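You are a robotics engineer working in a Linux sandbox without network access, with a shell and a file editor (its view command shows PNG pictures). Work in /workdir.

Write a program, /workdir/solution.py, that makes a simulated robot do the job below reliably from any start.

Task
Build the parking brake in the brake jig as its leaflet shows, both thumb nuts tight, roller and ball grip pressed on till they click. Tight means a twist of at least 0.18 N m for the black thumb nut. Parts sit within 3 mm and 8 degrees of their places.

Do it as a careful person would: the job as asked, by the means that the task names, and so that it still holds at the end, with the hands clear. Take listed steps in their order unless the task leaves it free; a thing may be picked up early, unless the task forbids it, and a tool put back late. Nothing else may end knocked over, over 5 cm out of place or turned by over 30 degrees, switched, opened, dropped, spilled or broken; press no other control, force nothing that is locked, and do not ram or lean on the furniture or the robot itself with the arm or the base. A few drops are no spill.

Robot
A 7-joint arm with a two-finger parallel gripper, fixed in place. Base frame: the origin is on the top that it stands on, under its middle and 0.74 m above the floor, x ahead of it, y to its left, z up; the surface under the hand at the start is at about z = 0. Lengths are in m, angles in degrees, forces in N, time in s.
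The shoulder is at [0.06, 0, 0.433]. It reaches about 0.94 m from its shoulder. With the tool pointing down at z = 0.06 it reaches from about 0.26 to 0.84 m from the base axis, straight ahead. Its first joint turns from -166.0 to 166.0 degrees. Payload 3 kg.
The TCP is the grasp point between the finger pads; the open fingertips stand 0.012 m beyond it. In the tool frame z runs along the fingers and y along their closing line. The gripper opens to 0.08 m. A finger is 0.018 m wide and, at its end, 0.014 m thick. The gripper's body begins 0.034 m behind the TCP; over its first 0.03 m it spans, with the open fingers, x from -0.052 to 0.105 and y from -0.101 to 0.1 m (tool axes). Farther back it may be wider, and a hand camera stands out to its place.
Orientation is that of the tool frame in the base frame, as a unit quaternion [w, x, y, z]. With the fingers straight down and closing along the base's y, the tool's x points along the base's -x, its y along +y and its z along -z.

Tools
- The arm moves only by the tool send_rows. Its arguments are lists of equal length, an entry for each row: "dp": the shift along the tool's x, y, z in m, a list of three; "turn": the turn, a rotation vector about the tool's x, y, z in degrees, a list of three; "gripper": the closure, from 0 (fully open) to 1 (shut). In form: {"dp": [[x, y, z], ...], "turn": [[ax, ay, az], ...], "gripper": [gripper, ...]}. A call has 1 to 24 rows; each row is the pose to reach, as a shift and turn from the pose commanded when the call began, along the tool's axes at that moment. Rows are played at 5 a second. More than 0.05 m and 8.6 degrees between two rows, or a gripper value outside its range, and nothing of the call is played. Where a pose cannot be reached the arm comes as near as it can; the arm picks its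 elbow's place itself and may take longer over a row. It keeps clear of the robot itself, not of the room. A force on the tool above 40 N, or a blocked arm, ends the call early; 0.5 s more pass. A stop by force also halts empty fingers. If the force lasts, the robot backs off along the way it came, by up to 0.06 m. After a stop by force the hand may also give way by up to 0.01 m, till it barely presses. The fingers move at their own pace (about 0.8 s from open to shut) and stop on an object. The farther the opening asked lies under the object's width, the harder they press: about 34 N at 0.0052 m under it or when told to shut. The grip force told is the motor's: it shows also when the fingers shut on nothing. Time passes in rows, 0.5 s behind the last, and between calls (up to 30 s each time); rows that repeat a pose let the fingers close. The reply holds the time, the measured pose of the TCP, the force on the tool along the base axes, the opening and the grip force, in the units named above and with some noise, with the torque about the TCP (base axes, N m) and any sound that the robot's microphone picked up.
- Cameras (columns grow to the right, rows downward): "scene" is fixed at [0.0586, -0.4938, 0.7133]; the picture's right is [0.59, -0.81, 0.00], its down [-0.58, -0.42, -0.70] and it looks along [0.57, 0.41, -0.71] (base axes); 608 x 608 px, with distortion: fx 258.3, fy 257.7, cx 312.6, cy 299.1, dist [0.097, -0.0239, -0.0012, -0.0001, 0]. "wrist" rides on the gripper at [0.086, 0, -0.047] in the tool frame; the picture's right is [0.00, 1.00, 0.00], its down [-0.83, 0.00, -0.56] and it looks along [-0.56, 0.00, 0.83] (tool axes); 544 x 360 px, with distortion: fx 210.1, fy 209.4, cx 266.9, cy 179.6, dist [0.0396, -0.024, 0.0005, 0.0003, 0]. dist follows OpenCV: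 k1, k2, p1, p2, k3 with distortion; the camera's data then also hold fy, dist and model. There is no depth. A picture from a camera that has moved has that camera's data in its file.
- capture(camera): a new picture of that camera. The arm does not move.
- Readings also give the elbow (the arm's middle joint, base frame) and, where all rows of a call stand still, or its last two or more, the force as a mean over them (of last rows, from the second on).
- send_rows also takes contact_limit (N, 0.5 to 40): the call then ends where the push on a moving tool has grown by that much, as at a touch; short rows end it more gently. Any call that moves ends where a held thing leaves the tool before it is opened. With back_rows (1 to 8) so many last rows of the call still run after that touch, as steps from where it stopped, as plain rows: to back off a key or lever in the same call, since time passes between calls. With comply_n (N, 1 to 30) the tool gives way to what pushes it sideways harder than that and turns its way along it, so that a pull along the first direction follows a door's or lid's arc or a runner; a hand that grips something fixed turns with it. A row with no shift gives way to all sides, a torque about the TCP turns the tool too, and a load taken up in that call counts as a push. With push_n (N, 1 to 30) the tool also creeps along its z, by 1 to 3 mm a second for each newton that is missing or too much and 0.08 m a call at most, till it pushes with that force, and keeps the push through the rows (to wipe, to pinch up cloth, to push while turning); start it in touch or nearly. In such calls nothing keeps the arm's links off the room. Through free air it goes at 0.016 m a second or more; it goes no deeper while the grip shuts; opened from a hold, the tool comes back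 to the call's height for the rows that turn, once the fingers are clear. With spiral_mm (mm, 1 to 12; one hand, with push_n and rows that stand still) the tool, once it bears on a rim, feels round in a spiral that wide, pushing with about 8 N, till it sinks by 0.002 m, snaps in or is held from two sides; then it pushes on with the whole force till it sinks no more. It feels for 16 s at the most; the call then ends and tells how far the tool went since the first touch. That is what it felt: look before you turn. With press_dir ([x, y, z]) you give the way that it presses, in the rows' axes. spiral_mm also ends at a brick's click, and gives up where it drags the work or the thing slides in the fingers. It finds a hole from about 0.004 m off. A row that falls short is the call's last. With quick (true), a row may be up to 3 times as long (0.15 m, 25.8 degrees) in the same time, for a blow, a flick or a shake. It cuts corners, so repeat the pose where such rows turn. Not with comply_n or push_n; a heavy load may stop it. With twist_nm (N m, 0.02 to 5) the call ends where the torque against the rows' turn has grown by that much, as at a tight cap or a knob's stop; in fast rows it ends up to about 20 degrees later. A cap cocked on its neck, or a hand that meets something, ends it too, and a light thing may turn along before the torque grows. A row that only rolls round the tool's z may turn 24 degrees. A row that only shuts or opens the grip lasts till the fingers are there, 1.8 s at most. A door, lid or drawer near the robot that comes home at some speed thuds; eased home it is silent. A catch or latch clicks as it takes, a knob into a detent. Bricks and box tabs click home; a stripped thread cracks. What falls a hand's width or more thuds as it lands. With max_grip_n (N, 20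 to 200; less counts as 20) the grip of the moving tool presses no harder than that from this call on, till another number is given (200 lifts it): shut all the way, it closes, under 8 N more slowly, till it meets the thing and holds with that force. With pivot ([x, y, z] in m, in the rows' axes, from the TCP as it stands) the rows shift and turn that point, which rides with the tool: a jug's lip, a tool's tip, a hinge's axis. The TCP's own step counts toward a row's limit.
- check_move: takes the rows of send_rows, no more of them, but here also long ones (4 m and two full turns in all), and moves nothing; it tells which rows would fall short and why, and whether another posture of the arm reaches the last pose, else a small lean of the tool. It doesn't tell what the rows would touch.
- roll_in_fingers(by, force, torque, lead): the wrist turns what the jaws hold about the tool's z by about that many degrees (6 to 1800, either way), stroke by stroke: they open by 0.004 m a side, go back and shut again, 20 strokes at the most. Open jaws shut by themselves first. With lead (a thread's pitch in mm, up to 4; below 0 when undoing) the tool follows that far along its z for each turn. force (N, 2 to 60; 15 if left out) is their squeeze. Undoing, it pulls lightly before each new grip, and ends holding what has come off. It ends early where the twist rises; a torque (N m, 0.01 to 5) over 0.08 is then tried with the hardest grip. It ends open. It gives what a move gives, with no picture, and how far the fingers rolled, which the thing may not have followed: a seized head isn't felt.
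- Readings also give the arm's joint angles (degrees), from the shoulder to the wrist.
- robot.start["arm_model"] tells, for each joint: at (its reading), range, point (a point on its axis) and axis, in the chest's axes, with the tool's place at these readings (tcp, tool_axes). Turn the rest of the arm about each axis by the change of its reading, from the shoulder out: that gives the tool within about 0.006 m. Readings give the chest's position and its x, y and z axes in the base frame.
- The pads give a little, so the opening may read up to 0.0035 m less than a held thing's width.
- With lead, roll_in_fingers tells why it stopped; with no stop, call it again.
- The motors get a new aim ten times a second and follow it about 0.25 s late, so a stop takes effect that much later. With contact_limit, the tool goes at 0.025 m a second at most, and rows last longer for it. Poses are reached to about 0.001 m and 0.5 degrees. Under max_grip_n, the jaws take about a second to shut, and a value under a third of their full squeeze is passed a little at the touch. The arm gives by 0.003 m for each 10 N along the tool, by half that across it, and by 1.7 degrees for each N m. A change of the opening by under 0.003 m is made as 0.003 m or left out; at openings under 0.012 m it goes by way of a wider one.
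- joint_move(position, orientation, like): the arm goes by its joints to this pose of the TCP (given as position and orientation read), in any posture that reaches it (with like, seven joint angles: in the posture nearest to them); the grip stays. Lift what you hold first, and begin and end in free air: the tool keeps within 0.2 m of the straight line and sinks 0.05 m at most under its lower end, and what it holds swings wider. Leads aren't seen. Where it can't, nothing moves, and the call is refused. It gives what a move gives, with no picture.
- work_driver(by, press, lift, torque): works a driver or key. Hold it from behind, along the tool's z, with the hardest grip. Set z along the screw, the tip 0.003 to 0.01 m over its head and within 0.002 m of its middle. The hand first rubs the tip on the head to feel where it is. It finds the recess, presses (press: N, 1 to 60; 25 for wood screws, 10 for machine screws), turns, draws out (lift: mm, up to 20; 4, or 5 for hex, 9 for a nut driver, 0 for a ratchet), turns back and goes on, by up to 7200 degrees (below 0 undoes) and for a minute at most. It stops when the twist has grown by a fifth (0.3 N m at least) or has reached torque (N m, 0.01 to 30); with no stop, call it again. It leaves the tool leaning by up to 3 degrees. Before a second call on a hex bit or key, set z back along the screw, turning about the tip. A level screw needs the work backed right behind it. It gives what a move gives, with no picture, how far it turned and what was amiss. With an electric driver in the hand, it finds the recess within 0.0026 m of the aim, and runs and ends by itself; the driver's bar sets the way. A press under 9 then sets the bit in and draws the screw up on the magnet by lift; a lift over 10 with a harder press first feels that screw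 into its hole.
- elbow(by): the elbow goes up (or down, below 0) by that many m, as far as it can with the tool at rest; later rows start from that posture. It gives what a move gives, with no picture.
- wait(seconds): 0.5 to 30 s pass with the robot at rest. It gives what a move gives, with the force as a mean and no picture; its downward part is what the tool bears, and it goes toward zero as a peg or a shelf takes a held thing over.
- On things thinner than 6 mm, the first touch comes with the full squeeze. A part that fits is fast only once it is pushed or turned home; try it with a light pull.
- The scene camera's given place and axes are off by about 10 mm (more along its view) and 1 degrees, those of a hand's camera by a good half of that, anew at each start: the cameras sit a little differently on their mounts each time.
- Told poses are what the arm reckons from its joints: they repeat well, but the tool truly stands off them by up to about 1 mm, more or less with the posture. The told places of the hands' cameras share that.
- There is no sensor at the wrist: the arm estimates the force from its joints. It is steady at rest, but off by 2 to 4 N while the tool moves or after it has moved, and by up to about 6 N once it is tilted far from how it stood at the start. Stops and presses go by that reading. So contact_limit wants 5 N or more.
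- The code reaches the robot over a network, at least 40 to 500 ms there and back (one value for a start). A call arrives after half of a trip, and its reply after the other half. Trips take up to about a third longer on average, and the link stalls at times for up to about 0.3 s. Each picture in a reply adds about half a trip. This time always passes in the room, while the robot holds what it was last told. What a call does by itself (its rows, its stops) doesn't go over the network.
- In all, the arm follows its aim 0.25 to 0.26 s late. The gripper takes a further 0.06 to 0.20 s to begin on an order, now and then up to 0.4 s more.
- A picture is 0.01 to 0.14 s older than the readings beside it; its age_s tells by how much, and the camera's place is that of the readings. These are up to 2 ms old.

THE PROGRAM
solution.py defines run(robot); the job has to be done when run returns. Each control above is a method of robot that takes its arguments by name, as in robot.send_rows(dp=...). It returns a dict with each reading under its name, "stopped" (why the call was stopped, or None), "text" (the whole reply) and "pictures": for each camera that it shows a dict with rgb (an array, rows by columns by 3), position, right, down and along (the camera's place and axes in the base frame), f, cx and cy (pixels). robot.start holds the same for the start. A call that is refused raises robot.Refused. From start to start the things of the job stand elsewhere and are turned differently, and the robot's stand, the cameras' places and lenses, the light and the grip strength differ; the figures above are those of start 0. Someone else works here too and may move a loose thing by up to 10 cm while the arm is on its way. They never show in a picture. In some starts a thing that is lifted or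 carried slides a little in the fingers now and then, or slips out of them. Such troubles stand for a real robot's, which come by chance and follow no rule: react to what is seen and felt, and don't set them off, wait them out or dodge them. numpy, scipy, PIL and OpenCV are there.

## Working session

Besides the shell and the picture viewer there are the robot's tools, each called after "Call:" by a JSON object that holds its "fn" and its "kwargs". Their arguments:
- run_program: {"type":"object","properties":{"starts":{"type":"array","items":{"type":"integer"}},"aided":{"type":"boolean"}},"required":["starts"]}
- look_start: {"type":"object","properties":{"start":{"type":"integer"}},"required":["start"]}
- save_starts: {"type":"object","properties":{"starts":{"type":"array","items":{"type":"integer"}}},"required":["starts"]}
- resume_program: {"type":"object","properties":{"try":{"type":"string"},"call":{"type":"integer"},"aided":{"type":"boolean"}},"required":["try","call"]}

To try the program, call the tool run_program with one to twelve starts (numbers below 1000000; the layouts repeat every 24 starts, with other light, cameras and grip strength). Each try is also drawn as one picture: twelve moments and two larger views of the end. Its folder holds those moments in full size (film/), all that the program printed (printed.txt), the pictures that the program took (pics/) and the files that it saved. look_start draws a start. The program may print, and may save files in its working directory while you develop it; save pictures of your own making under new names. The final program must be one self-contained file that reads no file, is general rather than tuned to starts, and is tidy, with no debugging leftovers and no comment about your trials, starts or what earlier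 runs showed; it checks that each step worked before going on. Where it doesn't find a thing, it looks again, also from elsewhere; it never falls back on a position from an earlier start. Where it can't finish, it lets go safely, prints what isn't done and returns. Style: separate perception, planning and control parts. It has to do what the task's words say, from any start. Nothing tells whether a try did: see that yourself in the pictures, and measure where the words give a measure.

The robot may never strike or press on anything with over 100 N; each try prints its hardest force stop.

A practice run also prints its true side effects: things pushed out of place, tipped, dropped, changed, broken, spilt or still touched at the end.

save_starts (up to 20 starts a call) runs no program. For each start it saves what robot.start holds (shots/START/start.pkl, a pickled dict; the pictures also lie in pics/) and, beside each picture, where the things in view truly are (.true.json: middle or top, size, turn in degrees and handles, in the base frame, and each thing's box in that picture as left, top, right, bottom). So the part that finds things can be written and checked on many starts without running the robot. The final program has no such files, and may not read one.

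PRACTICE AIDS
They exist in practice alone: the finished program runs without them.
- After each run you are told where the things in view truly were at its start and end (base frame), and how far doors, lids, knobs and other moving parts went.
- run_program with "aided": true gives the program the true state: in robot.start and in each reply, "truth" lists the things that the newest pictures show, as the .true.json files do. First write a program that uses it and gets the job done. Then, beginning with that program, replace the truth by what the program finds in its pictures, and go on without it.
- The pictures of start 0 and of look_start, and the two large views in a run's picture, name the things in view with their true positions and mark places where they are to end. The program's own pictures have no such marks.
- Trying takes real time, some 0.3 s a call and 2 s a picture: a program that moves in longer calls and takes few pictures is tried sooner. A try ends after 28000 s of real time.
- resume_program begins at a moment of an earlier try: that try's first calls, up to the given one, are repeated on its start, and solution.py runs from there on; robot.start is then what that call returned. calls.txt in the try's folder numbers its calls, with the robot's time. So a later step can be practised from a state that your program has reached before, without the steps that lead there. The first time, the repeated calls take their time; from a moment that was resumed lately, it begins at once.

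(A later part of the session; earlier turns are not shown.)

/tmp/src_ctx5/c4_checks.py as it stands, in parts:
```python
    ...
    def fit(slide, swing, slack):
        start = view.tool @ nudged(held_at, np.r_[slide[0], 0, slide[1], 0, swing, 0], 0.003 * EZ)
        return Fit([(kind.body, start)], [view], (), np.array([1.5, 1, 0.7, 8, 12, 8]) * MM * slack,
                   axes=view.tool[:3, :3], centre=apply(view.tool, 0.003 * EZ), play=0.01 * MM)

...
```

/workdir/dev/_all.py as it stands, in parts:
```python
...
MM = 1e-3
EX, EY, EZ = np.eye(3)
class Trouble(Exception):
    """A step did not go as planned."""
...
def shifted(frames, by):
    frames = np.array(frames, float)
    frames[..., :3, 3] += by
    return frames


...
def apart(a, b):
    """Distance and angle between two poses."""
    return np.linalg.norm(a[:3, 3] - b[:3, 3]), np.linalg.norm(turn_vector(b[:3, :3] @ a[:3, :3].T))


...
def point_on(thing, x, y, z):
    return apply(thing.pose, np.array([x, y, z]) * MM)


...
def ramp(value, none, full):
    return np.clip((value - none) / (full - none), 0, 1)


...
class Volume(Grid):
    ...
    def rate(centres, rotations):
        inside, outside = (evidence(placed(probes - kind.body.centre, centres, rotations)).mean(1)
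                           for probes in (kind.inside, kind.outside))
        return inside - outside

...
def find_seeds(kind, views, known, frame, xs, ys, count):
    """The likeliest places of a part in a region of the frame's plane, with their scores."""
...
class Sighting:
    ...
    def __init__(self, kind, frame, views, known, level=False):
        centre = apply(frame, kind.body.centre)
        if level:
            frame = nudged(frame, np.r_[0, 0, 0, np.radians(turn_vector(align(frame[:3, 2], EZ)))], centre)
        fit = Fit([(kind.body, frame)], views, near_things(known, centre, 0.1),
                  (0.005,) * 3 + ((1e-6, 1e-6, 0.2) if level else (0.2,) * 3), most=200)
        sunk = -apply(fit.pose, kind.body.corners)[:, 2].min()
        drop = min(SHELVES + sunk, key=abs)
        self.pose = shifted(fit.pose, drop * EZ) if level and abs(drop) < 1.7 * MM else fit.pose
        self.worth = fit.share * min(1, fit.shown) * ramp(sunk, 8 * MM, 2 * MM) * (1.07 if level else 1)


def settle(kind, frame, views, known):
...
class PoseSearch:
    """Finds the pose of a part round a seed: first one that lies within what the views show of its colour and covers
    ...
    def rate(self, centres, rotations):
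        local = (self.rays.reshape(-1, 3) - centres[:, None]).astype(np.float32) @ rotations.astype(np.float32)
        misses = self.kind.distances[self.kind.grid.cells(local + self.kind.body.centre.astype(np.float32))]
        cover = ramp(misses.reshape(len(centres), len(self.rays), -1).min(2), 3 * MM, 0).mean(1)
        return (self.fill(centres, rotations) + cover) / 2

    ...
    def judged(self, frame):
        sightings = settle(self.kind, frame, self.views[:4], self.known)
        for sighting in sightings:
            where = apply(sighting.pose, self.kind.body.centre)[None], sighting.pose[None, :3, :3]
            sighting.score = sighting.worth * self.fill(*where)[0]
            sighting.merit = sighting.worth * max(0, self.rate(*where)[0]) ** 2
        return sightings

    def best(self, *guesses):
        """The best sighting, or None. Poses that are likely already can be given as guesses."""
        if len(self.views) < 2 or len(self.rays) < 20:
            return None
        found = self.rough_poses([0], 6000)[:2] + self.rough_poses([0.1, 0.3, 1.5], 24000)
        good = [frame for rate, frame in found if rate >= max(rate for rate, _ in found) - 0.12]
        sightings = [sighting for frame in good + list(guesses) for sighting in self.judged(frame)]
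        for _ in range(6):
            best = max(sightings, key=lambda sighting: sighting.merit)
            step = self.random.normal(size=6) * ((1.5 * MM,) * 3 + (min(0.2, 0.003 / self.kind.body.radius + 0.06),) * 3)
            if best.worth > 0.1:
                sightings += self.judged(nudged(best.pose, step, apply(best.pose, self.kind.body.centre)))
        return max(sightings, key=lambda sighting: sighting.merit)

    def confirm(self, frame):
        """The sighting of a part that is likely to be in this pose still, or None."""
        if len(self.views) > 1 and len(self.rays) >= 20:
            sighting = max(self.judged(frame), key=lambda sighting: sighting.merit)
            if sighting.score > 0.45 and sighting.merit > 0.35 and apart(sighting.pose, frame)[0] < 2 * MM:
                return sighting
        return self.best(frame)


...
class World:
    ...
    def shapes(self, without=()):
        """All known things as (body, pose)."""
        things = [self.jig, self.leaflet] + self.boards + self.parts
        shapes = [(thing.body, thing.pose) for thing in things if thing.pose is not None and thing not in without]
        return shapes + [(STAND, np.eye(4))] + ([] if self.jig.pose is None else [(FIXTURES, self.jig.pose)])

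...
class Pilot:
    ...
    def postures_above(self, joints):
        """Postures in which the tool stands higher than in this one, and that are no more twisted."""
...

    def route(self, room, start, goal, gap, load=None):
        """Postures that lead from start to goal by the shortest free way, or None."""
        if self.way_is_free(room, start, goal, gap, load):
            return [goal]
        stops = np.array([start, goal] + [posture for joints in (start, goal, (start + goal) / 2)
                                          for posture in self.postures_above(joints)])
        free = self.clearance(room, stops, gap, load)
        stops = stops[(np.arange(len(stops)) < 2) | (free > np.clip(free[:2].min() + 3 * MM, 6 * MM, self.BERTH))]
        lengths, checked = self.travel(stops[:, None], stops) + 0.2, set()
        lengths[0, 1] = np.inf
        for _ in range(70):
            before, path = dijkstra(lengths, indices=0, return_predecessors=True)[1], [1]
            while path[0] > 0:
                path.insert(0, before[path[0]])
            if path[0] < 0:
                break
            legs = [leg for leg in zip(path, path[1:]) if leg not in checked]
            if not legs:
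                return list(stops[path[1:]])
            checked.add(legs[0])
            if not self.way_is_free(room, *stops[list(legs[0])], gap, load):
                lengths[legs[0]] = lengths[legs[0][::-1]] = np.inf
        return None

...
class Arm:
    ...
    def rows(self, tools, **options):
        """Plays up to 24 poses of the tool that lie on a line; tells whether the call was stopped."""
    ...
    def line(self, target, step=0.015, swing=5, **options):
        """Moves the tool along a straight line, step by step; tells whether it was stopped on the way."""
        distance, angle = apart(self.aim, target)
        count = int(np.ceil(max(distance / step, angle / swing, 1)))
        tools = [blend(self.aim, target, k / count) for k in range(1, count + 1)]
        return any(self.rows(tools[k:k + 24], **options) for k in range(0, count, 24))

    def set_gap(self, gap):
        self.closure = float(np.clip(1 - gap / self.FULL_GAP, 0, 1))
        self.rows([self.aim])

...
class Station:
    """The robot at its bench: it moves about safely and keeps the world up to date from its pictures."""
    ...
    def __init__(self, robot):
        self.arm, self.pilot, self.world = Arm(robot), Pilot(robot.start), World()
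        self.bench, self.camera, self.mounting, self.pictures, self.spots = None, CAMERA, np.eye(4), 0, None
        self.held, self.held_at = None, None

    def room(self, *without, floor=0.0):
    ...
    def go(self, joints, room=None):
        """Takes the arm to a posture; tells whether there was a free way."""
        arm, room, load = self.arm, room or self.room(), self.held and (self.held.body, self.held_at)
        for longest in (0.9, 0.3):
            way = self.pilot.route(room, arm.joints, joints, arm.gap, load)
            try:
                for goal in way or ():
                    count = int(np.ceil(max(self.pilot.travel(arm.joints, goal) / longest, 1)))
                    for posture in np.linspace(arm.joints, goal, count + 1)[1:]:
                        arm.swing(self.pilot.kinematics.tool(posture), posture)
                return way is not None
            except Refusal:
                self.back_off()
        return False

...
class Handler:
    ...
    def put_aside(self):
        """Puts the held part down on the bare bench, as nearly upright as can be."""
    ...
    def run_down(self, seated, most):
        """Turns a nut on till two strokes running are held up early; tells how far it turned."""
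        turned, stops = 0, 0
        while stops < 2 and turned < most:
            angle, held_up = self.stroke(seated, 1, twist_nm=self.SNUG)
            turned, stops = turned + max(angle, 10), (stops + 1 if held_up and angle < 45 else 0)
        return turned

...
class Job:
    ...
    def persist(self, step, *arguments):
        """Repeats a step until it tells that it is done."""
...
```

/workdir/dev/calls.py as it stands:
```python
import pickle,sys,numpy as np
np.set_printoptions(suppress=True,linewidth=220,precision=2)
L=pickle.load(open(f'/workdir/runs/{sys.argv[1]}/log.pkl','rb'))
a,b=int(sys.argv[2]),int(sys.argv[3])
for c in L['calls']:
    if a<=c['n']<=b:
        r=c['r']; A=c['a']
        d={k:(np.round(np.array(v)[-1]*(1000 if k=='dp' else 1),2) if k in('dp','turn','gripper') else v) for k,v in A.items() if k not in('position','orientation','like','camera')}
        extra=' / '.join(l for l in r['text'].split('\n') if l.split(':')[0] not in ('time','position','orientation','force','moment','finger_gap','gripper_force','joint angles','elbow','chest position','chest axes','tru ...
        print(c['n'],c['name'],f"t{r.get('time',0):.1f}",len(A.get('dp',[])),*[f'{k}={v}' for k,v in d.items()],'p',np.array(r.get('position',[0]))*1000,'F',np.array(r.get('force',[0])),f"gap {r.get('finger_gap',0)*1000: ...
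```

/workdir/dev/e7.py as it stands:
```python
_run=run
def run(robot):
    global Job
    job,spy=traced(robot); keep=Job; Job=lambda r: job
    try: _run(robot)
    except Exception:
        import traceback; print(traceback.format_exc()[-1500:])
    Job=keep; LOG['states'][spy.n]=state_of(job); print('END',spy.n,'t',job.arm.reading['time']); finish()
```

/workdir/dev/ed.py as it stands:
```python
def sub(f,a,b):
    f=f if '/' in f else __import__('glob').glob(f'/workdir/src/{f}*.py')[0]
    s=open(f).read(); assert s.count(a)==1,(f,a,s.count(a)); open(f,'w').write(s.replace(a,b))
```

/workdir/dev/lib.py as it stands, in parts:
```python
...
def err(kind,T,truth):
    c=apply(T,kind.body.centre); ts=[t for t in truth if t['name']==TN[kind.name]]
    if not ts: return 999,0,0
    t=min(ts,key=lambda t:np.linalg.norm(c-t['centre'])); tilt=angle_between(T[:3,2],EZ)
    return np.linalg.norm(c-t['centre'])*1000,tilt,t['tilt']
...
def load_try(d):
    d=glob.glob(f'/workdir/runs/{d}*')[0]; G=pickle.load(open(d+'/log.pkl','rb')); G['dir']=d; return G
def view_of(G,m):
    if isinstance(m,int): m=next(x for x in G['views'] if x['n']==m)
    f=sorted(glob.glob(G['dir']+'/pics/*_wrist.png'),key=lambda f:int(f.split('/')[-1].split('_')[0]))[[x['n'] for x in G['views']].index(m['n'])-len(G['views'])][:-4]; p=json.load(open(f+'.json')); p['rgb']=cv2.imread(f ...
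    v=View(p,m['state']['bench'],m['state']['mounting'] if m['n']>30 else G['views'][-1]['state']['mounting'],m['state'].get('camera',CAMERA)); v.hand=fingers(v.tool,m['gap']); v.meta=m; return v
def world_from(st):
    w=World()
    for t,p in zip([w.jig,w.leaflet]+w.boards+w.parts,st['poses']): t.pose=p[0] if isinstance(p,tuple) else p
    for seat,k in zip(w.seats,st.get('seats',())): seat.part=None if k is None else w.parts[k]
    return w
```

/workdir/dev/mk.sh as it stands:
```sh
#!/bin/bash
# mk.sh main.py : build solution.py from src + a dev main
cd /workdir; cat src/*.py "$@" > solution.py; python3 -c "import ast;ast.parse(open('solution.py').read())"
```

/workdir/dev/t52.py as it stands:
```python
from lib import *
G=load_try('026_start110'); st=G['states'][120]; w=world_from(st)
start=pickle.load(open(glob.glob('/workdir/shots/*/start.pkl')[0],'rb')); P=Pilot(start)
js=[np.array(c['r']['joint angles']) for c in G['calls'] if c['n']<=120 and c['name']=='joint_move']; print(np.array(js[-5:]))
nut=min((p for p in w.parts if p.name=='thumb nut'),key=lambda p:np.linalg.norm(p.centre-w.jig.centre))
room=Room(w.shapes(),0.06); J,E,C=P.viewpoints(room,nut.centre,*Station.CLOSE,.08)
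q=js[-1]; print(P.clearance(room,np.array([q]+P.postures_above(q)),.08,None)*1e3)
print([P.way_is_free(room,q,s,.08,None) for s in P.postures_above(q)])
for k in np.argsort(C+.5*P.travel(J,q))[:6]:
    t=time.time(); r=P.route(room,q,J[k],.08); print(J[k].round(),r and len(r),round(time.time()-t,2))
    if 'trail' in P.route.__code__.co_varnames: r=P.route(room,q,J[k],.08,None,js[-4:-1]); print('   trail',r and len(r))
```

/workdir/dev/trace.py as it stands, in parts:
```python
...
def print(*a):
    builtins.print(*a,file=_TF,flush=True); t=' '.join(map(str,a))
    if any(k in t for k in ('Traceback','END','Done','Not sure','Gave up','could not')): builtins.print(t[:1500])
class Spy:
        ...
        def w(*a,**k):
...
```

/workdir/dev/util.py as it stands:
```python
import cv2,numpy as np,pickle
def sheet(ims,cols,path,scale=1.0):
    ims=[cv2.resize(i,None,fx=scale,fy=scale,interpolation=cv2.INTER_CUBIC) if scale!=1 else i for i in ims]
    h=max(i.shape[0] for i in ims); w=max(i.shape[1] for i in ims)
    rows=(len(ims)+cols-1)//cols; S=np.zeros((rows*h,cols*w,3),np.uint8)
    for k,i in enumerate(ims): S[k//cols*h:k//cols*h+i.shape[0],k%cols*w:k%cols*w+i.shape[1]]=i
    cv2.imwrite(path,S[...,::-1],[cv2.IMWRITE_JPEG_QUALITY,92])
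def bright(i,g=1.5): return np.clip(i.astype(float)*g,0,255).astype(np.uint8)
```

```bash
cd /workdir/dev && python3 - <<'E'
from ed import sub
sub('d2','''    def route(self, room, start, goal, gap, load=None):
        """Postures that lead from start to goal by the shortest free way, or None."""''','''    def route(self, room, start, goal, gap, load=None, trail=()):
        """Postures that lead from start to goal by the shortest free way, or None. The trail of postures that the arm
        came by may serve to get out of a corner."""''')
sub('d2','''stops = np.array([start, goal] + [posture for joints in (start, goal, (start + goal) / 2)
                                          for posture in self.postures_above(joints)])''','''stops = np.array([start, goal, *trail] + [posture for joints in (start, goal, (start + goal) / 2)
                                                  for posture in self.postures_above(joints)])''')
sub('f1','''        self.held, self.held_at = None, None
''','''        self.held, self.held_at, self.trail = None, None, []
''')
sub('f1','''way = self.pilot.route(room, arm.joints, joints, arm.gap, load)''','''way = self.pilot.route(room, arm.joints, joints, arm.gap, load, self.trail)''')
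sub('f1','''                for goal in way or ():
''','''                for goal in way or ():
                    self.trail = self.trail[-3:] + [arm.joints]
''')
# ranking of sightings
sub('c2','''            sighting.merit = sighting.worth * max(0, self.rate(*where)[0]) ** 2
''','''            sighting.merit = sighting.worth * max(0, self.rate(*where)[0]) ** 2
            sighting.rank = sighting.score + sighting.merit
''')
sub('c2','''        if len(self.views) > 1 and len(self.rays) >= 20:
            sighting = max(self.judged(frame), key=lambda sighting: sighting.merit)
            if sighting.score > 0.45 and sighting.merit > 0.35 and apart(sighting.pose, frame)[0] < 2 * MM:
                return sighting
        return self.best(frame)''','''        if len(self.views) < 2 or len(self.rays) < 20:
            return None
        sighting = max(self.judged(frame), key=lambda sighting: sighting.merit)
        unmoved = apart(sighting.pose, frame)[0] < 2 * MM
        if unmoved and sighting.score > 0.45 and sighting.merit > 0.35:
            return sighting
        best = self.best(frame)
        return sighting if unmoved and sighting.level and 1.5 * sighting.merit > best.merit else best''')
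sub('c2','''        self.worth = fit.share * min(1, fit.shown) * ramp(sunk, 8 * MM, 2 * MM) * (1.07 if level else 1)
''','''        self.worth = fit.share * min(1, fit.shown) * ramp(sunk, 8 * MM, 2 * MM) * (1.07 if level else 1)
        self.level = level
''')
E
OMP_NUM_THREADS=1 python3 t52.py | tail -12
cat > t53.py <<'E'
"""first finds: choice by score against choice by rank"""
from lib import *
for d in sys.argv[1:]:
    G=load_try(d); V=[m for m in G['views'] if m['tags'] and m['tags'][0].startswith('take_stock')]
    st=G['states'][min(k for k in G['states'] if k>20)]; w=world_from(st)
    for m in V: m['state']['mounting']=st['mounting']
    views=[view_of(G,m) for m in V][1:]; tr=[t for m in V for t in m['truth']]
    for k,p in enumerate(w.parts):
        if p.name not in('collar','thumb nut','roller','shoe arm','cover','mount','bush'): continue
        known=w.shapes(w.parts[k:]); n=max(20,sum(m['state']['poses'][4+k] is None for m in V)-1); vs=views[:n]
        seeds=[s for _,s in find_seeds(p.kind,vs,known,w.jig.pose,*Station.BENCH,3)]+([point_on(w.boards[1],-67.5,y,23) for y in (-33,-89)] if p.name=='collar' else [])
        B=[b for b in (PoseSearch(p.kind,vs,known,s).best() for s in seeds) if b]
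        good=[b for b in B if err(p.kind,b.pose,tr)[0]<6 and b.score>.15]; bad=[b for b in B if err(p.kind,b.pose,tr)[0]>12]
        f=lambda L:' '.join('%.2f/%.2f'%(b.score,b.merit) for b in sorted(L,key=lambda b:-b.rank)[:2])
        if not good or (bad and max(b.score for b in bad)>.45*max(b.score for b in good)): print(d,p.name,'good',f(good),'bad',f(bad),flush=True)
E
export OMP_NUM_THREADS=1; (timeout 570 python3 t53.py 026_start12{0,1,2,4,5} 023_start11{1,3} > v/o1.txt 2>&1 &  timeout 570 python3 t53.py 026_start1{09,10} 023_start1{19,27,29,30} > v/o2.txt 2>&1; wait); cat v/o1.txt v/o2.txt
```

```text
[ 37.  23.   6. 142.   2.  14. -79.] None 0.12
   trail 4
[ 38.  23.   5. 143.   0.  12. -48.] None 0.14
   trail 4
[  36.   24.    7.  141.   -0.   16. -108.] None 0.11
   trail 4
[  37.   24.    6.  140.   -2.   18. -136.] None 0.09
   trail 4
[ 41.  23.   2. 144.  -1.  11. -16.] None 0.17
   trail 4
[  40.   24.    4.  140.   -3.   19. -164.] None 0.1
   trail 4
026_start120 collar good 0.42/0.34 0.38/0.30 bad 0.39/0.17 0.38/0.15
026_start120 collar good 0.35/0.31 bad 0.33/0.14 0.32/0.12
026_start120 bush good 0.60/0.59 0.39/0.38 bad 0.33/0.11
026_start120 bush good 0.55/0.54 bad 0.38/0.14 0.33/0.11
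026_start120 thumb nut good 0.39/0.28 bad 0.20/0.07 0.08/0.02
026_start121 collar good 0.50/0.42 0.49/0.38 bad 0.34/0.12 0.32/0.11
026_start121 collar good 0.46/0.39 0.46/0.39 bad 0.34/0.12 0.32/0.11
026_start122 collar good 0.65/0.52 0.58/0.53 bad 0.34/0.12 0.34/0.11
026_start122 collar good 0.53/0.49 bad 0.34/0.12 0.34/0.11
026_start122 roller good 0.59/0.38 bad 0.36/0.10 0.11/0.03
026_start122 thumb nut good 0.35/0.31 bad 0.21/0.05 0.20/0.05
026_start124 collar good 0.45/0.42 0.50/0.36 bad 0.29/0.11 0.27/0.10
026_start124 collar good 0.45/0.33 bad 0.29/0.11 0.27/0.10
026_start124 thumb nut good 0.39/0.35 bad 0.18/0.05 0.15/0.05
026_start125 collar good 0.56/0.49 0.57/0.46 bad 0.37/0.14
026_start125 collar good 0.53/0.44 0.52/0.38 bad 0.37/0.14 0.33/0.12
023_start111 cover good 0.74/0.64 bad 0.35/0.16 0.31/0.07
023_start111 collar good 0.64/0.58 0.57/0.48 bad 0.37/0.11
023_start111 collar good 0.52/0.50 0.53/0.48 bad 0.37/0.11 0.32/0.11
023_start113 collar good 0.48/0.45 0.40/0.30 bad 0.31/0.12 0.08/0.02
023_start113 collar good 0.44/0.28 bad 0.31/0.12 0.30/0.11
023_start113 bush good 0.41/0.41 0.38/0.38 bad 0.19/0.07
023_start113 bush good 0.45/0.42 bad 0.30/0.12 0.19/0.07
026_start109 collar good 0.53/0.38 0.52/0.39 bad 0.35/0.16 0.37/0.14
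026_start109 collar good 0.54/0.50 bad 0.35/0.16 0.37/0.14
026_start110 collar good 0.60/0.58 0.60/0.57 bad 0.39/0.16
026_start110 collar good 0.57/0.55 0.52/0.50 bad 0.39/0.16 0.17/0.05
023_start119 collar good 0.47/0.33 0.42/0.37 bad 0.44/0.16 0.39/0.15
023_start119 collar good 0.54/0.41 bad 0.44/0.16 0.39/0.15
023_start127 cover good 0.76/0.68 bad 0.49/0.12 0.33/0.08
023_start127 collar good 0.40/0.39 0.40/0.38 bad 0.32/0.13 0.31/0.12
023_start127 collar good 0.41/0.40 bad 0.32/0.13 0.31/0.12
023_start127 thumb nut good 0.37/0.26 bad 0.17/0.03
023_start129 cover good 0.82/0.73 bad 0.48/0.11 0.23/0.10
023_start129 collar good 0.49/0.26 0.38/0.38 bad 0.35/0.13 0.36/0.09
023_start129 collar good 0.39/0.38 bad 0.33/0.13 0.32/0.13
023_start130 collar good 0.42/0.36 0.41/0.35 bad 0.19/0.07
023_start130 collar good 0.42/0.36 0.41/0.35 bad 0.32/0.12 0.19/0.07
```

```bash
cd /workdir/dev && python3 - <<'E'
from ed import sub
sub('f1','''        for guess in sorted(filter(None, guesses), key=lambda sighting: -sighting.score)[:3]:
            if guess.score > (0.5 * best.score if best else 0.03) and not (best and best.score > self.SURE):''','''        for guess in sorted(filter(None, guesses), key=lambda sighting: -sighting.rank)[:3]:
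            if guess.rank > (0.5 * best.rank if best else 0.04) and not (best and best.rank > self.SURE):''')
sub('f1','''key=lambda sighting: sighting.score, default=None)''','''key=lambda sighting: sighting.rank, default=None)''')
sub('f1','SURE, DOUBTFUL = 0.38, 0.17','SURE, DOUBTFUL = 0.65, 0.17')
sub('f2','''    def run_down(self, seated, most):
        """Turns a nut on till two strokes running are held up early; tells how far it turned."""
        turned, stops = 0, 0
        while stops < 2 and turned < most:''','''    def run_down(self, seated, least, most):
        """Turns a nut on till several strokes running are held up early; tells how far it turned."""
        turned, stops = 0, 0
        while stops < (3 if turned > least else 5) and turned < most:''')
sub('f2','''turned = self.run_down(seated, thread + 900)''','''turned = self.run_down(seated, 0.7 * thread, thread + 900)''')
E
sed -n 108,135p ../runs/026_start109/trace.txt | cut -c1-200; python3 calls.py 026_start109 432 444 220;  python3 calls.py 026_start121 398 402 220; python3 calls.py 026_start125 750 760 220
```

```text
      view off [0.62 0.37 0.51] rv[0.23 0.1  0.02] mount[-0.12  0.75]-0.6
    #413 send_rows {'contact_limit': 7} p[495.1 -64.3  37.5] F[0.1 0.4 2.6] M[-0.2   0.02  0.15] gap17.4 turn: [90.0, -340.0] / stopped in row 6: touch's line, as far along as the tool got
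    slide_on True off [ 0.25 -0.05  0.11] F[0.1 0.4 2.6]
      view off [0.05 0.28 0.75] rv[0.1  0.26 0.04] mount[-0.12  0.65]-0.3
      sits lever True share 0.65 shown 2.8 [0.27 0.45 0.17] rv[ 0.4 -0.2  0.1]
    built lever [0.21 0.39 0.  ] rv[ 0.  -0.   0.1] err[-0.3   0.91  0.1 ] tilt 0/0
#423 t863 cpu156 build_in shoe arm
    saw shoe arm score 0.63/0.30 [ -15. -143.   23.] err[-0.57  0.48  0.  ] tilt 0/0
  #433 t882 cpu159 take shoe arm shoe arm
    grip lean 0 ways 1 1 w 18.0 cost 0.8 q[-29.  30.   0. 154.   2.  -4.  72.]
    sight [ 0.4  -0.11  0.16] err[-0.17  0.37  0.16] tilt 0/0
    #439 send_rows {'contact_limit': 7} p[ 387.8 -182.8   13.1] F[-0.1  0.3  3.1] M[-0.23 -0.12  0.22] gap27.4 turn: [120.0, -350.0] / stopped in row 11: touch's line, as far along as the tool got
    #440 send_rows {} p[ 387.1 -181.7   13.1] F[-0.7  0.3  0.2] M[-0.19 -0.16  0.22] gap22.7 mean force: [-0.79, 0.54, 5.1] / turn: [120.0, -360.0] / stops so far: 1, the hardest at 40 N / stopped in 
Trying again: the grip on the shoe arm missed.
#442 t903 cpu161 recover 
#444 t906 cpu161 build_in shoe arm
    saw shoe arm score 0.65/0.34 [ -16. -143.   23.] err[-0.28  0.7   0.  ] tilt 0/0
  #453 t919 cpu163 take shoe arm shoe arm
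    grip lean 0 ways 1 1 w 18.0 cost 0.7 q[-21.  28.   0. 156.   0.  -4. -97.]
    sight [ 0.08 -0.1   0.18] err[-0.2   0.6   0.18] tilt 0/0
    #464 in hand share 0.45 moved [-0.11  0.22 -0.6 ] rv[ 0.  -0.4  0.1] gap 17.4
  #464 t943 cpu166 put_on shoe arm
    #468 in hand share 0.52 moved [-0.03  0.13 -0.18] rv[ 0.1  0.4 -0.1] gap 17.4
      view off [0.37 0.46 0.73] rv[-0.19 -0.15 -0.06] mount[0.09 0.83]-0.4 lever[0.09 0.21]-0.1
    #471 in hand share 0.51 moved [ 0.09  0.09 -0.06] rv[ 0.1 -0.1 -0.1] gap 17.4
      view off [0.38 0.46 0.57] rv[-0.15 -0.12 -0.05] mount[0.04 0.92]-0.5 lever[0.16 0.15]-0.2
    #474 send_rows {'contact_limit': 7} p[ 518.5 -149.8   38.2] F[-1.1 -0.1  2.2] M[ 0.06 -0.21  0.35] gap17.4 turn: [240.0, -180.0] / stops so far: 1, the hardest at 40 N / stopped in row 6: touch's 
    slide_on True off [0.18 0.29 0.18] F[-1.1 -0.1  2.2]
432 wait t882.0 0 seconds=0.5 p [ 397.2 -166.8  133.3] F [-0.6 -1.6 -0.6] gap 23.5 gf 0.0 mean force: [-0.63, -1.61, -0.59]
433 capture t0.0 0 p [0] F [0] gap 0.0 gf 0 
434 send_rows t887.9 1 dp=[0. 0. 0.] turn=[0. 0. 0.] gripper=0.66 p [ 397.2 -166.8  133.3] F [ 0.1 -0.4 -1.2] gap 27.4 gf 0.1 mean force: [-0.17, -0.72, -1.09]
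435 joint_move t890.1 0 p [ 387.  -182.3   68. ] F [0.3 0.2 1.4] gap 27.4 gf 0.1 
436 wait t891.3 0 seconds=0.5 p [ 387.  -182.3   68.2] F [0.2 0.3 1.4] gap 27.4 gf 0.1 mean force: [0.22, 0.28, 1.38]
437 capture t0.0 0 p [0] F [0] gap 0.0 gf 0 
438 send_rows t894.1 10 dp=[-0.21  0.26 39.96] turn=[ 0.02 -0.05 -0.04] gripper=0.66 contact_limit=9 p [ 387.4 -182.5   28.3] F [-0.4  0.1  1.6] gap 27.4 gf 0.1 
439 send_rows t897.4 11 dp=[-0.07  0.1  15.  ] turn=[ 0.01 -0.02 -0.02] gripper=0.66 contact_limit=7 p [ 387.8 -182.8   13.1] F [-0.1  0.3  3.1] gap 27.4 gf 0.1 stopped in row 11: the force on the tool changed by as much as was asked; the commanded pose now lies on the row's line, as far along as the tool got
440 send_rows t898.3 1 dp=[0. 0. 0.] turn=[0. 0. 0.] gripper=1.0 p [ 387.1 -181.7   13.1] F [-0.7  0.3  0.2] gap 22.7 gf 0.1 mean force: [-0.79, 0.54, 5.1] / stops so far: 1, the hardest at 40 N / stopped in row 1: the force on the tool passed its limit at 40 N (the readings are from after the stop); the commanded pose is now the measured one
441 send_rows t899.2 1 dp=[0. 0. 0.] turn=[0. 0. 0.] gripper=0.66 p [ 387.  -181.8   13.1] F [-0.5  0.   0.6] gap 26.6 gf 0.1 mean force: [-0.54, 0.18, 0.57] / stops so far: 1, the hardest at 40 N
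442 send_rows t902.6 14 dp=[ -0.65   0.86 -54.84] turn=[ 0.28 -0.02 -0.12] gripper=0.66 contact_limit=20 p [ 387.4 -183.2   68.3] F [-1.9  0.3 -1.7] gap 26.6 gf 0.0 stops so far: 1, the hardest at 40 N
443 wait t903.7 0 seconds=0.5 p [ 387.5 -183.2   68.2] F [-1.9  0.2 -1.7] gap 26.6 gf 0.0 mean force: [-1.85, 0.25, -1.71] / stops so far: 1, the hardest at 40 N
444 send_rows t905.9 8 dp=[ -0.04  -0.01 -30.  ] turn=[0. 0. 0.] gripper=0.66 contact_limit=15 p [ 387.3 -183.    98.3] F [-1.9 -0.8 -1.3] gap 26.6 gf 0.0 stops so far: 1, the hardest at 40 N
398 capture t0.0 0 p [0] F [0] gap 0.0 gf 0 
399 send_rows t1005.6 11 dp=[-17.73  -0.01  38.02] turn=[ 0.  0. -0.] gripper=1.0 contact_limit=9 p [341.2 216.   29.2] F [ 0.9 -0.1  1.4] gap 61.6 gf 28.0 
400 send_rows t1008.8 10 dp=[-6.34 -0.   13.59] turn=[ 0.  0. -0.] gripper=1.0 contact_limit=7 p [341.2 216.2  15.2] F [ 0.4  0.3 -1.2] gap 61.6 gf 27.9 stops so far: 1, the hardest at 40 N / stopped in row 10: the force on the tool passed its limit at 40 N (the readings are from after the stop); the commanded pose is now the measured one
401 send_rows t1010.7 1 dp=[0. 0. 0.] turn=[0. 0. 0.] gripper=0.15 p [341.3 216.3  15.2] F [ 0.5  0.2 -0.7] gap 67.5 gf 0.0 mean force: [0.52, 0.24, -0.8] / stops so far: 1, the hardest at 40 N
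402 send_rows t1014.7 14 dp=[ 23.21   0.   -49.86] turn=[-0.01  0.04  0.  ] gripper=0.15 contact_limit=20 p [341.2 216.   70.4] F [ 1.5 -1.  -0.6] gap 67.5 gf 0.1 stops so far: 1, the hardest at 40 N
750 send_rows t1411.0 15 dp=[-0.   -0.   -1.41] turn=[   0.   -0. -120.] gripper=0.57 p [ 289.3 -113.    76.1] F [-0.9 -3.3  0.8] gap 35.2 gf 0.0 
751 send_rows t1412.0 1 dp=[0. 0. 0.] turn=[0. 0. 0.] gripper=1.0 p [ 289.8 -112.9   76. ] F [-0.5 -3.5  0.4] gap 25.2 gf 42.9 mean force: [-0.77, -3.24, 1.07]
752 send_rows t1416.2 16 dp=[-0.   -0.    1.62] turn=[ -0.   0. 120.] gripper=1.0 twist_nm=0.25 p [ 289.8 -112.6   75.4] F [ 0.2 -3.7  4.4] gap 25.2 gf 43.2 
753 send_rows t1417.1 1 dp=[0. 0. 0.] turn=[0. 0. 0.] gripper=0.57 p [ 289.9 -112.6   74.5] F [ 0.2 -3.5 -0.1] gap 35.2 gf 0.2 mean force: [0.32, -3.65, 1.22]
754 send_rows t1420.9 16 dp=[-0.  -0.  -1.2] turn=[   0.   -0. -120.] gripper=0.57 p [ 289.4 -113.3   75.6] F [ 0.2 -2.8  0.3] gap 35.2 gf 0.1 
755 send_rows t1422.1 1 dp=[0. 0. 0.] turn=[0. 0. 0.] gripper=1.0 p [ 289.3 -113.1   75.8] F [ 0.  -1.9  0.1] gap 25.2 gf 43.4 mean force: [0.43, -2.41, 1.71]
756 send_rows t1425.7 16 dp=[-0.   -0.    1.62] turn=[ -0.   0. 120.] gripper=1.0 twist_nm=0.25 p [ 289.1 -112.5   75.1] F [-0.4 -4.3 -0.4] gap 24.8 gf 43.3 stops so far: 1, the hardest at 40 N / stopped in row 12: the force on the tool passed its limit at 40 N (the readings are from after the stop); the commanded pose is now the measured one
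757 send_rows t1427.3 1 dp=[0. 0. 0.] turn=[0. 0. 0.] gripper=0.57 p [ 289.4 -112.5   75.1] F [ 2.  -2.6 -0.2] gap 34.8 gf 0.0 mean force: [1.76, -2.45, -0.01] / stops so far: 1, the hardest at 40 N
758 send_rows t1429.9 10 dp=[-0.11 -0.65 -0.1 ] turn=[  0.26   0.18 -79.66] gripper=0.57 p [ 290.4 -112.9   75. ] F [ 0.3 -2.9 -1.2] gap 34.8 gf 0.0 stops so far: 1, the hardest at 40 N
759 send_rows t1430.8 1 dp=[0. 0. 0.] turn=[0. 0. 0.] gripper=1.0 p [ 290.5 -113.    75.2] F [-0.4 -3.  -1.2] gap 24.4 gf 42.7 mean force: [0.1, -3.03, -0.57] / stops so far: 1, the hardest at 40 N
760 send_rows t1434.6 15 dp=[-0.   -0.    1.62] turn=[  0.  -0. 120.] gripper=1.0 twist_nm=0.25 p [ 289.9 -112.9   74.5] F [ 1.5 -0.8  4.5] gap 24.4 gf 43.0 stops so far: 1, the hardest at 40 N
```

```bash
cd /workdir/dev && python3 - <<'E'
from ed import sub
sub('f2','''            raise Trouble(f'the fingers met something beside the {part.name}')
        arm.set_gap(0)''','''            raise Trouble(f'the fingers met something beside the {part.name}')
        if arm.reading['stopped']:
            arm.rows([shifted(arm.aim, 0.8 * MM * EZ)])
        arm.set_gap(0)''')
sub('f2','''    def line_up(self, seat):''','''    def give_up(self):
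        """Lowers whatever the fingers hold onto what is under it, lets go and rises."""
        arm = self.arm
        if self.station.held:
            arm.line(shifted(arm.aim, -arm.aim[2, 3] * EZ), 4 * MM, contact_limit=self.TOUCH)
            arm.set_gap(arm.gap + self.planner.LET_GO)
            self.station.held.pose, self.station.held = arm.tool @ self.station.held_at, None
        arm.line(shifted(arm.aim, 0.08 * EZ), 4 * MM, contact_limit=20)

    def line_up(self, seat):''')
sub('g','''    def persist(self, step, *arguments):
        """Repeats a step until it tells that it is done."""
        troubled = False
        for _ in range(self.TRIES):''','''    def persist(self, step, *arguments, tries=TRIES):
        """Repeats a step until it tells that it is done."""
        troubled = False
        for _ in range(tries):''')
sub('g','''    def withdraw(self):
        """Puts down what the hand still holds, and takes the arm back to where it began."""
        if self.station.held:
            self.handler.put_aside()
        return self.station.go(self.home)
''','''    def go_home(self):
        """One go at putting down what the hand still holds, and taking the arm back to where it began."""
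        if self.station.held:
            self.handler.put_aside()
        return self.station.go(self.home)

    def withdraw(self):
        try:
            self.persist(self.go_home, tries=4)
        except Trouble:
            self.handler.give_up()
''')
sub('g','''        job.persist(job.withdraw)
''','''        job.withdraw()
''')
E
cd .. && dev/mk.sh dev/trace.py dev/e7.py
```

```text
(no output)
```

Call:
{"fn": "run_program", "kwargs": {"starts": [112,114,116,117,118,151,139], "aided": true}}

```text
start 112: the program ran to its end; ended at 2394 s after 1119 calls; force stops 0; side effects: none; picture: runs/027_start112/film.png
truly, at the start (base frame, m): studded brake mount middle [0.422, 0.289, 0.025], turned 3.0 degrees; flanged bronze bush middle [0.274, 0.226, 0.021], turned -141.0 degrees; white nylon collar middle [0.186, 0.023, 0.024], turned -90.0 degrees; flanged bronze bush middle [0.107, 0.428, 0.017], turned 74.0 degrees; white nylon collar middle [0.241, 0.023, 0.024], turned -90.0 degrees; long blue brake lever middle [0.149, 0.366, 0.022], turned -174.0 degrees; silver shoe arm middle [0.315, 0.426, 0.037], turned 76.0 degrees; orange toggle link middle [0.185, -0.077, 0.022], turned -90.0 degrees; grey brake cover middle [0.255, -0.077, 0.021], turned -90.0 degrees; black thumb nut middle [0.319, -0.008, 0.018], turned -46.0 degrees; black thumb nut middle [0.377, -0.085, 0.018], turned 25.0 degrees; red ball grip middle [0.33, 0.123, 0.029], turned -133.0 degrees; fluted shoe roller middle [0.356, -0.191, 0.011], turned -109.0 degrees; brake leaflet middle [0.582, 0.252, 0.133], turned -90.0 degrees; first brake kitting board middle [0.225, 0.395, 0.012], turned -77.0 degrees; second brake kitting board middle [0.275,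 -0.047, 0.012], turned -90.0 degrees
truly, at the end (base frame, m): studded brake mount middle [0.308, 0.159, 0.039], turned -91.0 degrees; long blue brake lever middle [0.311, 0.213, 0.037], turned 50.0 degrees; silver shoe arm middle [0.255, 0.126, 0.048], turned -171.0 degrees; orange toggle link middle [0.261, 0.145, 0.039], turned 61.0 degrees; grey brake cover middle [0.281, 0.159, 0.049], turned -92.0 degrees; black thumb nut middle [0.289, 0.132, 0.06], turned -118.0 degrees; black thumb nut middle [0.29, 0.187, 0.06], turned -25.0 degrees; red ball grip middle [0.351, 0.26, 0.054], turned -177.0 degrees; fluted shoe roller middle [0.218, 0.12, 0.058], turned 9.0 degrees; brake leaflet middle [0.582, 0.252, 0.133], turned -90.0 degrees; first brake kitting board middle [0.225, 0.395, 0.012], turned -77.0 degrees; second brake kitting board middle [0.275, -0.046, 0.012], turned -90.0 degrees
Done: the brake is built.
END 1119 t 2393.8
END cpu 221 MB 613

start 114: the program ran to its end; ended at 2101 s after 1045 calls; force stops 0; side effects: none; picture: runs/027_start114/film.png
truly, at the start (base frame, m): studded brake mount middle [0.446, -0.047, 0.025], turned 79.0 degrees; flanged bronze bush middle [0.4, 0.066, 0.007], turned 120.0 degrees; white nylon collar middle [0.636, 0.154, 0.024], turned -1.0 degrees; flanged bronze bush middle [0.392, 0.182, 0.021], turned -41.0 degrees; white nylon collar middle [0.637, 0.209, 0.024], turned -1.0 degrees; long blue brake lever middle [0.471, 0.349, 0.022], turned 111.0 degrees; silver shoe arm middle [0.353, 0.436, 0.023], turned -42.0 degrees; orange toggle link middle [0.736, 0.15, 0.022], turned -1.0 degrees; grey brake cover middle [0.737, 0.22, 0.021], turned -1.0 degrees; black thumb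 nut middle [0.681, 0.278, 0.018], turned 71.0 degrees; black thumb nut middle [0.424, 0.24, 0.022], turned -34.0 degrees; red ball grip middle [0.587, 0.355, 0.015], turned -118.0 degrees; fluted shoe roller middle [0.747, 0.275, 0.021], turned -25.0 degrees; second brake kitting board middle [0.707, 0.241, 0.012], turned -1.0 degrees; first brake kitting board middle [0.242, 0.284, 0.012], turned 0.0 degrees
truly, at the end (base frame, m): studded brake mount middle [0.491, 0.257, 0.039], turned 0.0 degrees; long blue brake lever middle [0.437, 0.261, 0.037], turned 140.0 degrees; silver shoe arm middle [0.525, 0.205, 0.048], turned -81.0 degrees; orange toggle link middle [0.505, 0.21, 0.039], turned 151.0 degrees; grey brake cover middle [0.491, 0.231, 0.049], turned -1.0 degrees; black thumb nut middle [0.519, 0.239, 0.06], turned 50.0 degrees; black thumb nut middle [0.463, 0.239, 0.06], turned 10.0 degrees; red ball grip middle [0.39, 0.3, 0.054], turned -106.0 degrees; fluted shoe roller middle [0.53, 0.168, 0.058], turned -99.0 degrees; second brake kitting board middle [0.707, 0.241, 0.012], turned -1.0 degrees; first brake kitting board middle [0.242, 0.284, 0.012], turned 0.0 degrees
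Done: the brake is built.
END 1045 t 2101.3
END cpu 178 MB 645

start 116: the program ran to its end; ended at 2721 s after 1231 calls; force stops 0; side effects: none; picture: runs/027_start116/film.png
truly, at the start (base frame, m): studded brake mount middle [0.242, 0.108, 0.025], turned 45.0 degrees; flanged bronze bush middle [0.548, -0.028, 0.017], turned 33.0 degrees; white nylon collar middle [0.199, -0.093, 0.024], turned -135.0 degrees; flanged bronze bush middle [0.434, 0.247, 0.007], turned -129.0 degrees; white nylon collar middle [0.238, -0.132, 0.024], turned -135.0 degrees; long blue brake lever middle [0.581, 0.107, 0.022], turned -135.0 degrees; silver shoe arm middle [0.352, -0.07, 0.037], turned -119.0 degrees; orange toggle link middle [0.127, -0.163, 0.022], turned -135.0 degrees; grey brake cover middle [0.177, -0.212, 0.021], turned -135.0 degrees; black thumb nut middle [0.197, -0.38, 0.008], turned 131.0 degrees; black thumb nut middle [0.147, -0.304, 0.008], turned -69.0 degrees; red ball grip middle [0.432, -0.209, 0.015], turned -21.0 degrees; fluted shoe roller middle [0.386, -0.301, 0.011], turned 146.0 degrees; second brake kitting board middle [0.212, -0.205, 0.012], turned -135.0 degrees; blue-sealed bearing middle [0.078, -0.438, 0.022], turned -135.0 degrees; gold axle spacer middle [0.028, -0.389, 0.022], turned -135.0 degrees
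truly, at the end (base frame, m): studded brake mount middle [0.365, -0.069, 0.039], turned -135.0 degrees; white nylon collar middle [0.332, -0.076, 0.041], turned 168.0 degrees; long blue brake lever middle [0.406, -0.034, 0.037], turned 5.0 degrees; silver shoe arm middle [0.304, -0.056, 0.048], turned 144.0 degrees; orange toggle link middle [0.323, -0.046, 0.039], turned -164.0 degrees; grey brake cover middle [0.347, -0.051, 0.049], turned -135.0 degrees; black thumb nut middle [0.373, -0.037, 0.06], turned -1.0 degrees; black thumb nut middle [0.333, -0.076, 0.06], turned -20.0 degrees; red ball grip middle [0.467, -0.028, 0.054], turned 135.0 degrees; fluted shoe roller middle [0.274, -0.034, 0.058], turned 108.0 degrees; second brake kitting board middle [0.212, -0.205, 0.012], turned -135.0 degrees; blue-sealed bearing middle [0.078, -0.438, 0.022], turned -135.0 degrees; gold axle spacer middle [0.028, -0.389, 0.022], turned -135.0 degrees; blue-sealed bearing middle [0.039, -0.477, 0.022], turned -135.0 degrees; brake leaflet middle [0.671, -0.186, 0.133], turned -140.0 degrees; gold axle spacer middle [-0.011, -0.428, 0.022], turned -135.0 degrees
Done: the brake is built.
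END 1231 t 2721.1
END cpu 206 MB 646

start 117: the program ran to its end; ended at 1962 s after 1023 calls; force stops 0; side effects: none; picture: runs/027_start117/film.png
truly, at the start (base frame, m): studded brake mount middle [0.328, -0.164, 0.025], turned -86.0 degrees; flanged bronze bush middle [0.533, -0.149, 0.021], turned -89.0 degrees; white nylon collar middle [0.556, -0.23, 0.024], turned -73.0 degrees; flanged bronze bush middle [0.59, 0.061, 0.007], turned -54.0 degrees; white nylon collar middle [0.607, -0.214, 0.024], turned -74.0 degrees; long blue brake lever middle [0.469, 0.108, 0.026], turned -59.0 degrees; silver shoe arm middle [0.341, 0.172, 0.033], turned -7.0 degrees; orange toggle link middle [0.583, -0.326, 0.022], turned -73.0 degrees; grey brake cover middle [0.65, -0.305, 0.021], turned -73.0 degrees; black thumb nut middle [0.612, 0.028, 0.008], turned -54.0 degrees; black thumb nut middle [0.661, 0.005, 0.008], turned 50.0 degrees; red ball grip middle [0.632, -0.219, 0.026], turned -112.0 degrees; fluted shoe roller middle [0.538, 0.141, 0.011], turned 55.0 degrees; first brake kitting board middle [0.356, 0.085, 0.012], turned -42.0 degrees; brake leaflet middle [0.751, 0.185, 0.133], turned -44.0 degrees
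truly, at the end (base frame, m): studded brake mount middle [0.529, -0.094, 0.039], turned -46.0 degrees; white nylon collar middle [0.497, -0.087, 0.041], turned -50.0 degrees; long blue brake lever middle [0.494, -0.053, 0.037], turned 95.0 degrees; silver shoe arm middle [0.515, -0.155, 0.048], turned -126.0 degrees; orange toggle link middle [0.506, -0.137, 0.039], turned 106.0 degrees; grey brake cover middle [0.51, -0.113, 0.049], turned -47.0 degrees; black thumb nut middle [0.497, -0.087, 0.06], turned -132.0 degrees; black thumb nut middle [0.536, -0.127, 0.06], turned -42.0 degrees; red ball grip middle [0.489, 0.008, 0.054], turned -33.0 degrees; fluted shoe roller middle [0.493, -0.186, 0.058], turned -91.0 degrees; first brake kitting board middle [0.356, 0.085, 0.012], turned -42.0 degrees; brake leaflet middle [0.751, 0.185, 0.133], turned -44.0 degrees
Done: the brake is built.
END 1023 t 1962.4
END cpu 182 MB 655

start 118: the program ran to its end; ended at 2380 s after 1082 calls; force stops 0; side effects: none; picture: runs/027_start118/film.png
truly, at the start (base frame, m): studded brake mount middle [0.06, 0.33, 0.035], turned 38.0 degrees; flanged bronze bush middle [0.428, 0.284, 0.021], turned 69.0 degrees; white nylon collar middle [0.64, 0.107, 0.024], turned 17.0 degrees; flanged bronze bush middle [0.405, 0.332, 0.021], turned -21.0 degrees; white nylon collar middle [0.623, 0.159, 0.024], turned 17.0 degrees; long blue brake lever middle [0.228, 0.461, 0.012], turned 104.0 degrees; silver shoe arm middle [0.362, 0.126, 0.023], turned 137.0 degrees; orange toggle link middle [0.736, 0.134, 0.022], turned 17.0 degrees; grey brake cover middle [0.715, 0.201, 0.021], turned 17.0 degrees; black thumb nut middle [0.383, 0.251, 0.022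], turned -105.0 degrees; black thumb nut middle [0.428, 0.421, 0.008], turned 167.0 degrees; red ball grip middle [0.545, 0.281, 0.016], turned 104.0 degrees; fluted shoe roller middle [0.525, 0.429, 0.011], turned -53.0 degrees; first brake kitting board middle [0.154, 0.288, 0.012], turned -13.0 degrees; brake leaflet middle [0.406, 0.662, 0.133], turned -1.0 degrees
truly, at the end (base frame, m): studded brake mount middle [0.44, 0.308, 0.039], turned 0.0 degrees; long blue brake lever middle [0.387, 0.311, 0.037], turned 140.0 degrees; silver shoe arm middle [0.474, 0.255, 0.048], turned -80.0 degrees; orange toggle link middle [0.455, 0.26, 0.039], turned -28.0 degrees; grey brake cover middle [0.44, 0.282, 0.049], turned -1.0 degrees; black thumb nut middle [0.412, 0.29, 0.06], turned -41.0 degrees; black thumb nut middle [0.468, 0.29, 0.06], turned 74.0 degrees; red ball grip middle [0.34, 0.351, 0.054], turned 35.0 degrees; fluted shoe roller middle [0.48, 0.218, 0.058], turned -40.0 degrees; first brake kitting board middle [0.154, 0.288, 0.012], turned -13.0 degrees; brake leaflet middle [0.406, 0.662, 0.133], turned -1.0 degrees
Done: the brake is built.
END 1082 t 2379.9
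END cpu 191 MB 649

start 151: the program ran to its end; ended at 2206 s after 1054 calls; force stops 0; side effects: none; picture: runs/027_start151/film.png
truly, at the start (base frame, m): studded brake mount middle [0.097, 0.372, 0.025], turned -25.0 degrees; flanged bronze bush middle [0.417, 0.569, 0.007], turned 111.0 degrees; white nylon collar middle [0.197, 0.147, 0.024], turned -88.0 degrees; flanged bronze bush middle [0.453, 0.484, 0.007], turned -109.0 degrees; white nylon collar middle [0.252, 0.149, 0.024], turned -88.0 degrees; long blue brake lever middle [0.336, 0.544, 0.03], turned 70.0 degrees; silver shoe arm middle [0.268, 0.374, 0.037], turned -59.0 degrees; orange toggle link middle [0.199, 0.047, 0.022], turned -88.0 degrees; grey brake cover middle [0.269, 0.05, 0.021], turned -88.0 degrees; black thumb nut middle [0.328, -0.029, 0.013], turned -175.0 degrees; black thumb nut middle [0.482, 0.377, 0.008], turned -177.0 degrees; red ball grip middle [0.309, -0.093, 0.015], turned 21.0 degrees; fluted shoe roller middle [0.327, 0.239, 0.025], turned 105.0 degrees; second brake kitting board middle [0.288, 0.081, 0.012], turned -88.0 degrees; brake leaflet middle [0.617, 0.318, 0.133], turned -92.0 degrees
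truly, at the end (base frame, m): studded brake mount middle [0.308, 0.26, 0.039], turned -91.0 degrees; long blue brake lever middle [0.312, 0.314, 0.037], turned 49.0 degrees; silver shoe arm middle [0.255, 0.226, 0.048], turned -170.0 degrees; orange toggle link middle [0.26, 0.246, 0.039], turned 61.0 degrees; grey brake cover middle [0.281, 0.261, 0.049], turned -92.0 degrees; black thumb nut middle [0.289, 0.233, 0.06], turned -30.0 degrees; black thumb nut middle [0.291, 0.288, 0.06], turned -132.0 degrees; red ball grip middle [0.352, 0.36, 0.054], turned -161.0 degrees; fluted shoe roller middle [0.218, 0.22, 0.058], turned 157.0 degrees; second brake kitting board middle [0.288, 0.081, 0.012], turned -88.0 degrees; brake leaflet middle [0.617, 0.318, 0.133], turned -92.0 degrees
Done: the brake is built.
END 1054 t 2206.3
END cpu 182 MB 635

start 139: the program ran to its end; ended at 2225 s after 1097 calls; force stops 0; side effects: none; picture: runs/027_start139/film.png
truly, at the start (base frame, m): studded brake mount middle [0.47, 0.084, 0.025], turned -102.0 degrees; flanged bronze bush middle [0.269, 0.11, 0.007], turned -79.0 degrees; white nylon collar middle [0.61, 0.142, 0.024], turned -22.0 degrees; flanged bronze bush middle [0.338, 0.074, 0.007], turned 131.0 degrees; white nylon collar middle [0.63, 0.193, 0.024], turned -22.0 degrees; long blue brake lever middle [0.299, 0.375, 0.016], turned 174.0 degrees; silver shoe arm middle [0.3, 0.26, 0.037], turned 7.0 degrees; orange toggle link middle [0.702, 0.103, 0.022], turned -22.0 degrees; grey brake cover middle [0.728, 0.168, 0.021], turned -22.0 degrees; black thumb nut middle [0.327, 0.426, 0.008], turned 142.0 degrees; black thumb nut middle [0.433, 0.198, 0.022], turned -155.0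 degrees; red ball grip middle [0.685, 0.399, 0.015], turned 175.0 degrees; fluted shoe roller middle [0.498, 0.402, 0.011], turned -92.0 degrees; first brake kitting board middle [0.245, 0.245, 0.012], turned 0.0 degrees; brake leaflet middle [0.414, 0.59, 0.133], turned 0.0 degrees
truly, at the end (base frame, m): studded brake mount middle [0.491, 0.258, 0.039], turned -2.0 degrees; long blue brake lever middle [0.437, 0.262, 0.037], turned 140.0 degrees; silver shoe arm middle [0.524, 0.205, 0.048], turned -81.0 degrees; orange toggle link middle [0.505, 0.211, 0.039], turned 150.0 degrees; grey brake cover middle [0.491, 0.232, 0.049], turned -3.0 degrees; black thumb nut middle [0.519, 0.239, 0.06], turned 50.0 degrees; black thumb nut middle [0.463, 0.241, 0.06], turned -117.0 degrees; red ball grip middle [0.39, 0.302, 0.054], turned -120.0 degrees; fluted shoe roller middle [0.53, 0.168, 0.058], turned 106.0 degrees; first brake kitting board middle [0.245, 0.245, 0.012], turned 0.0 degrees; brake leaflet middle [0.414, 0.59, 0.133], turned 0.0 degrees
Done: the brake is built.
END 1097 t 2225.2
END cpu 181 MB 631
```

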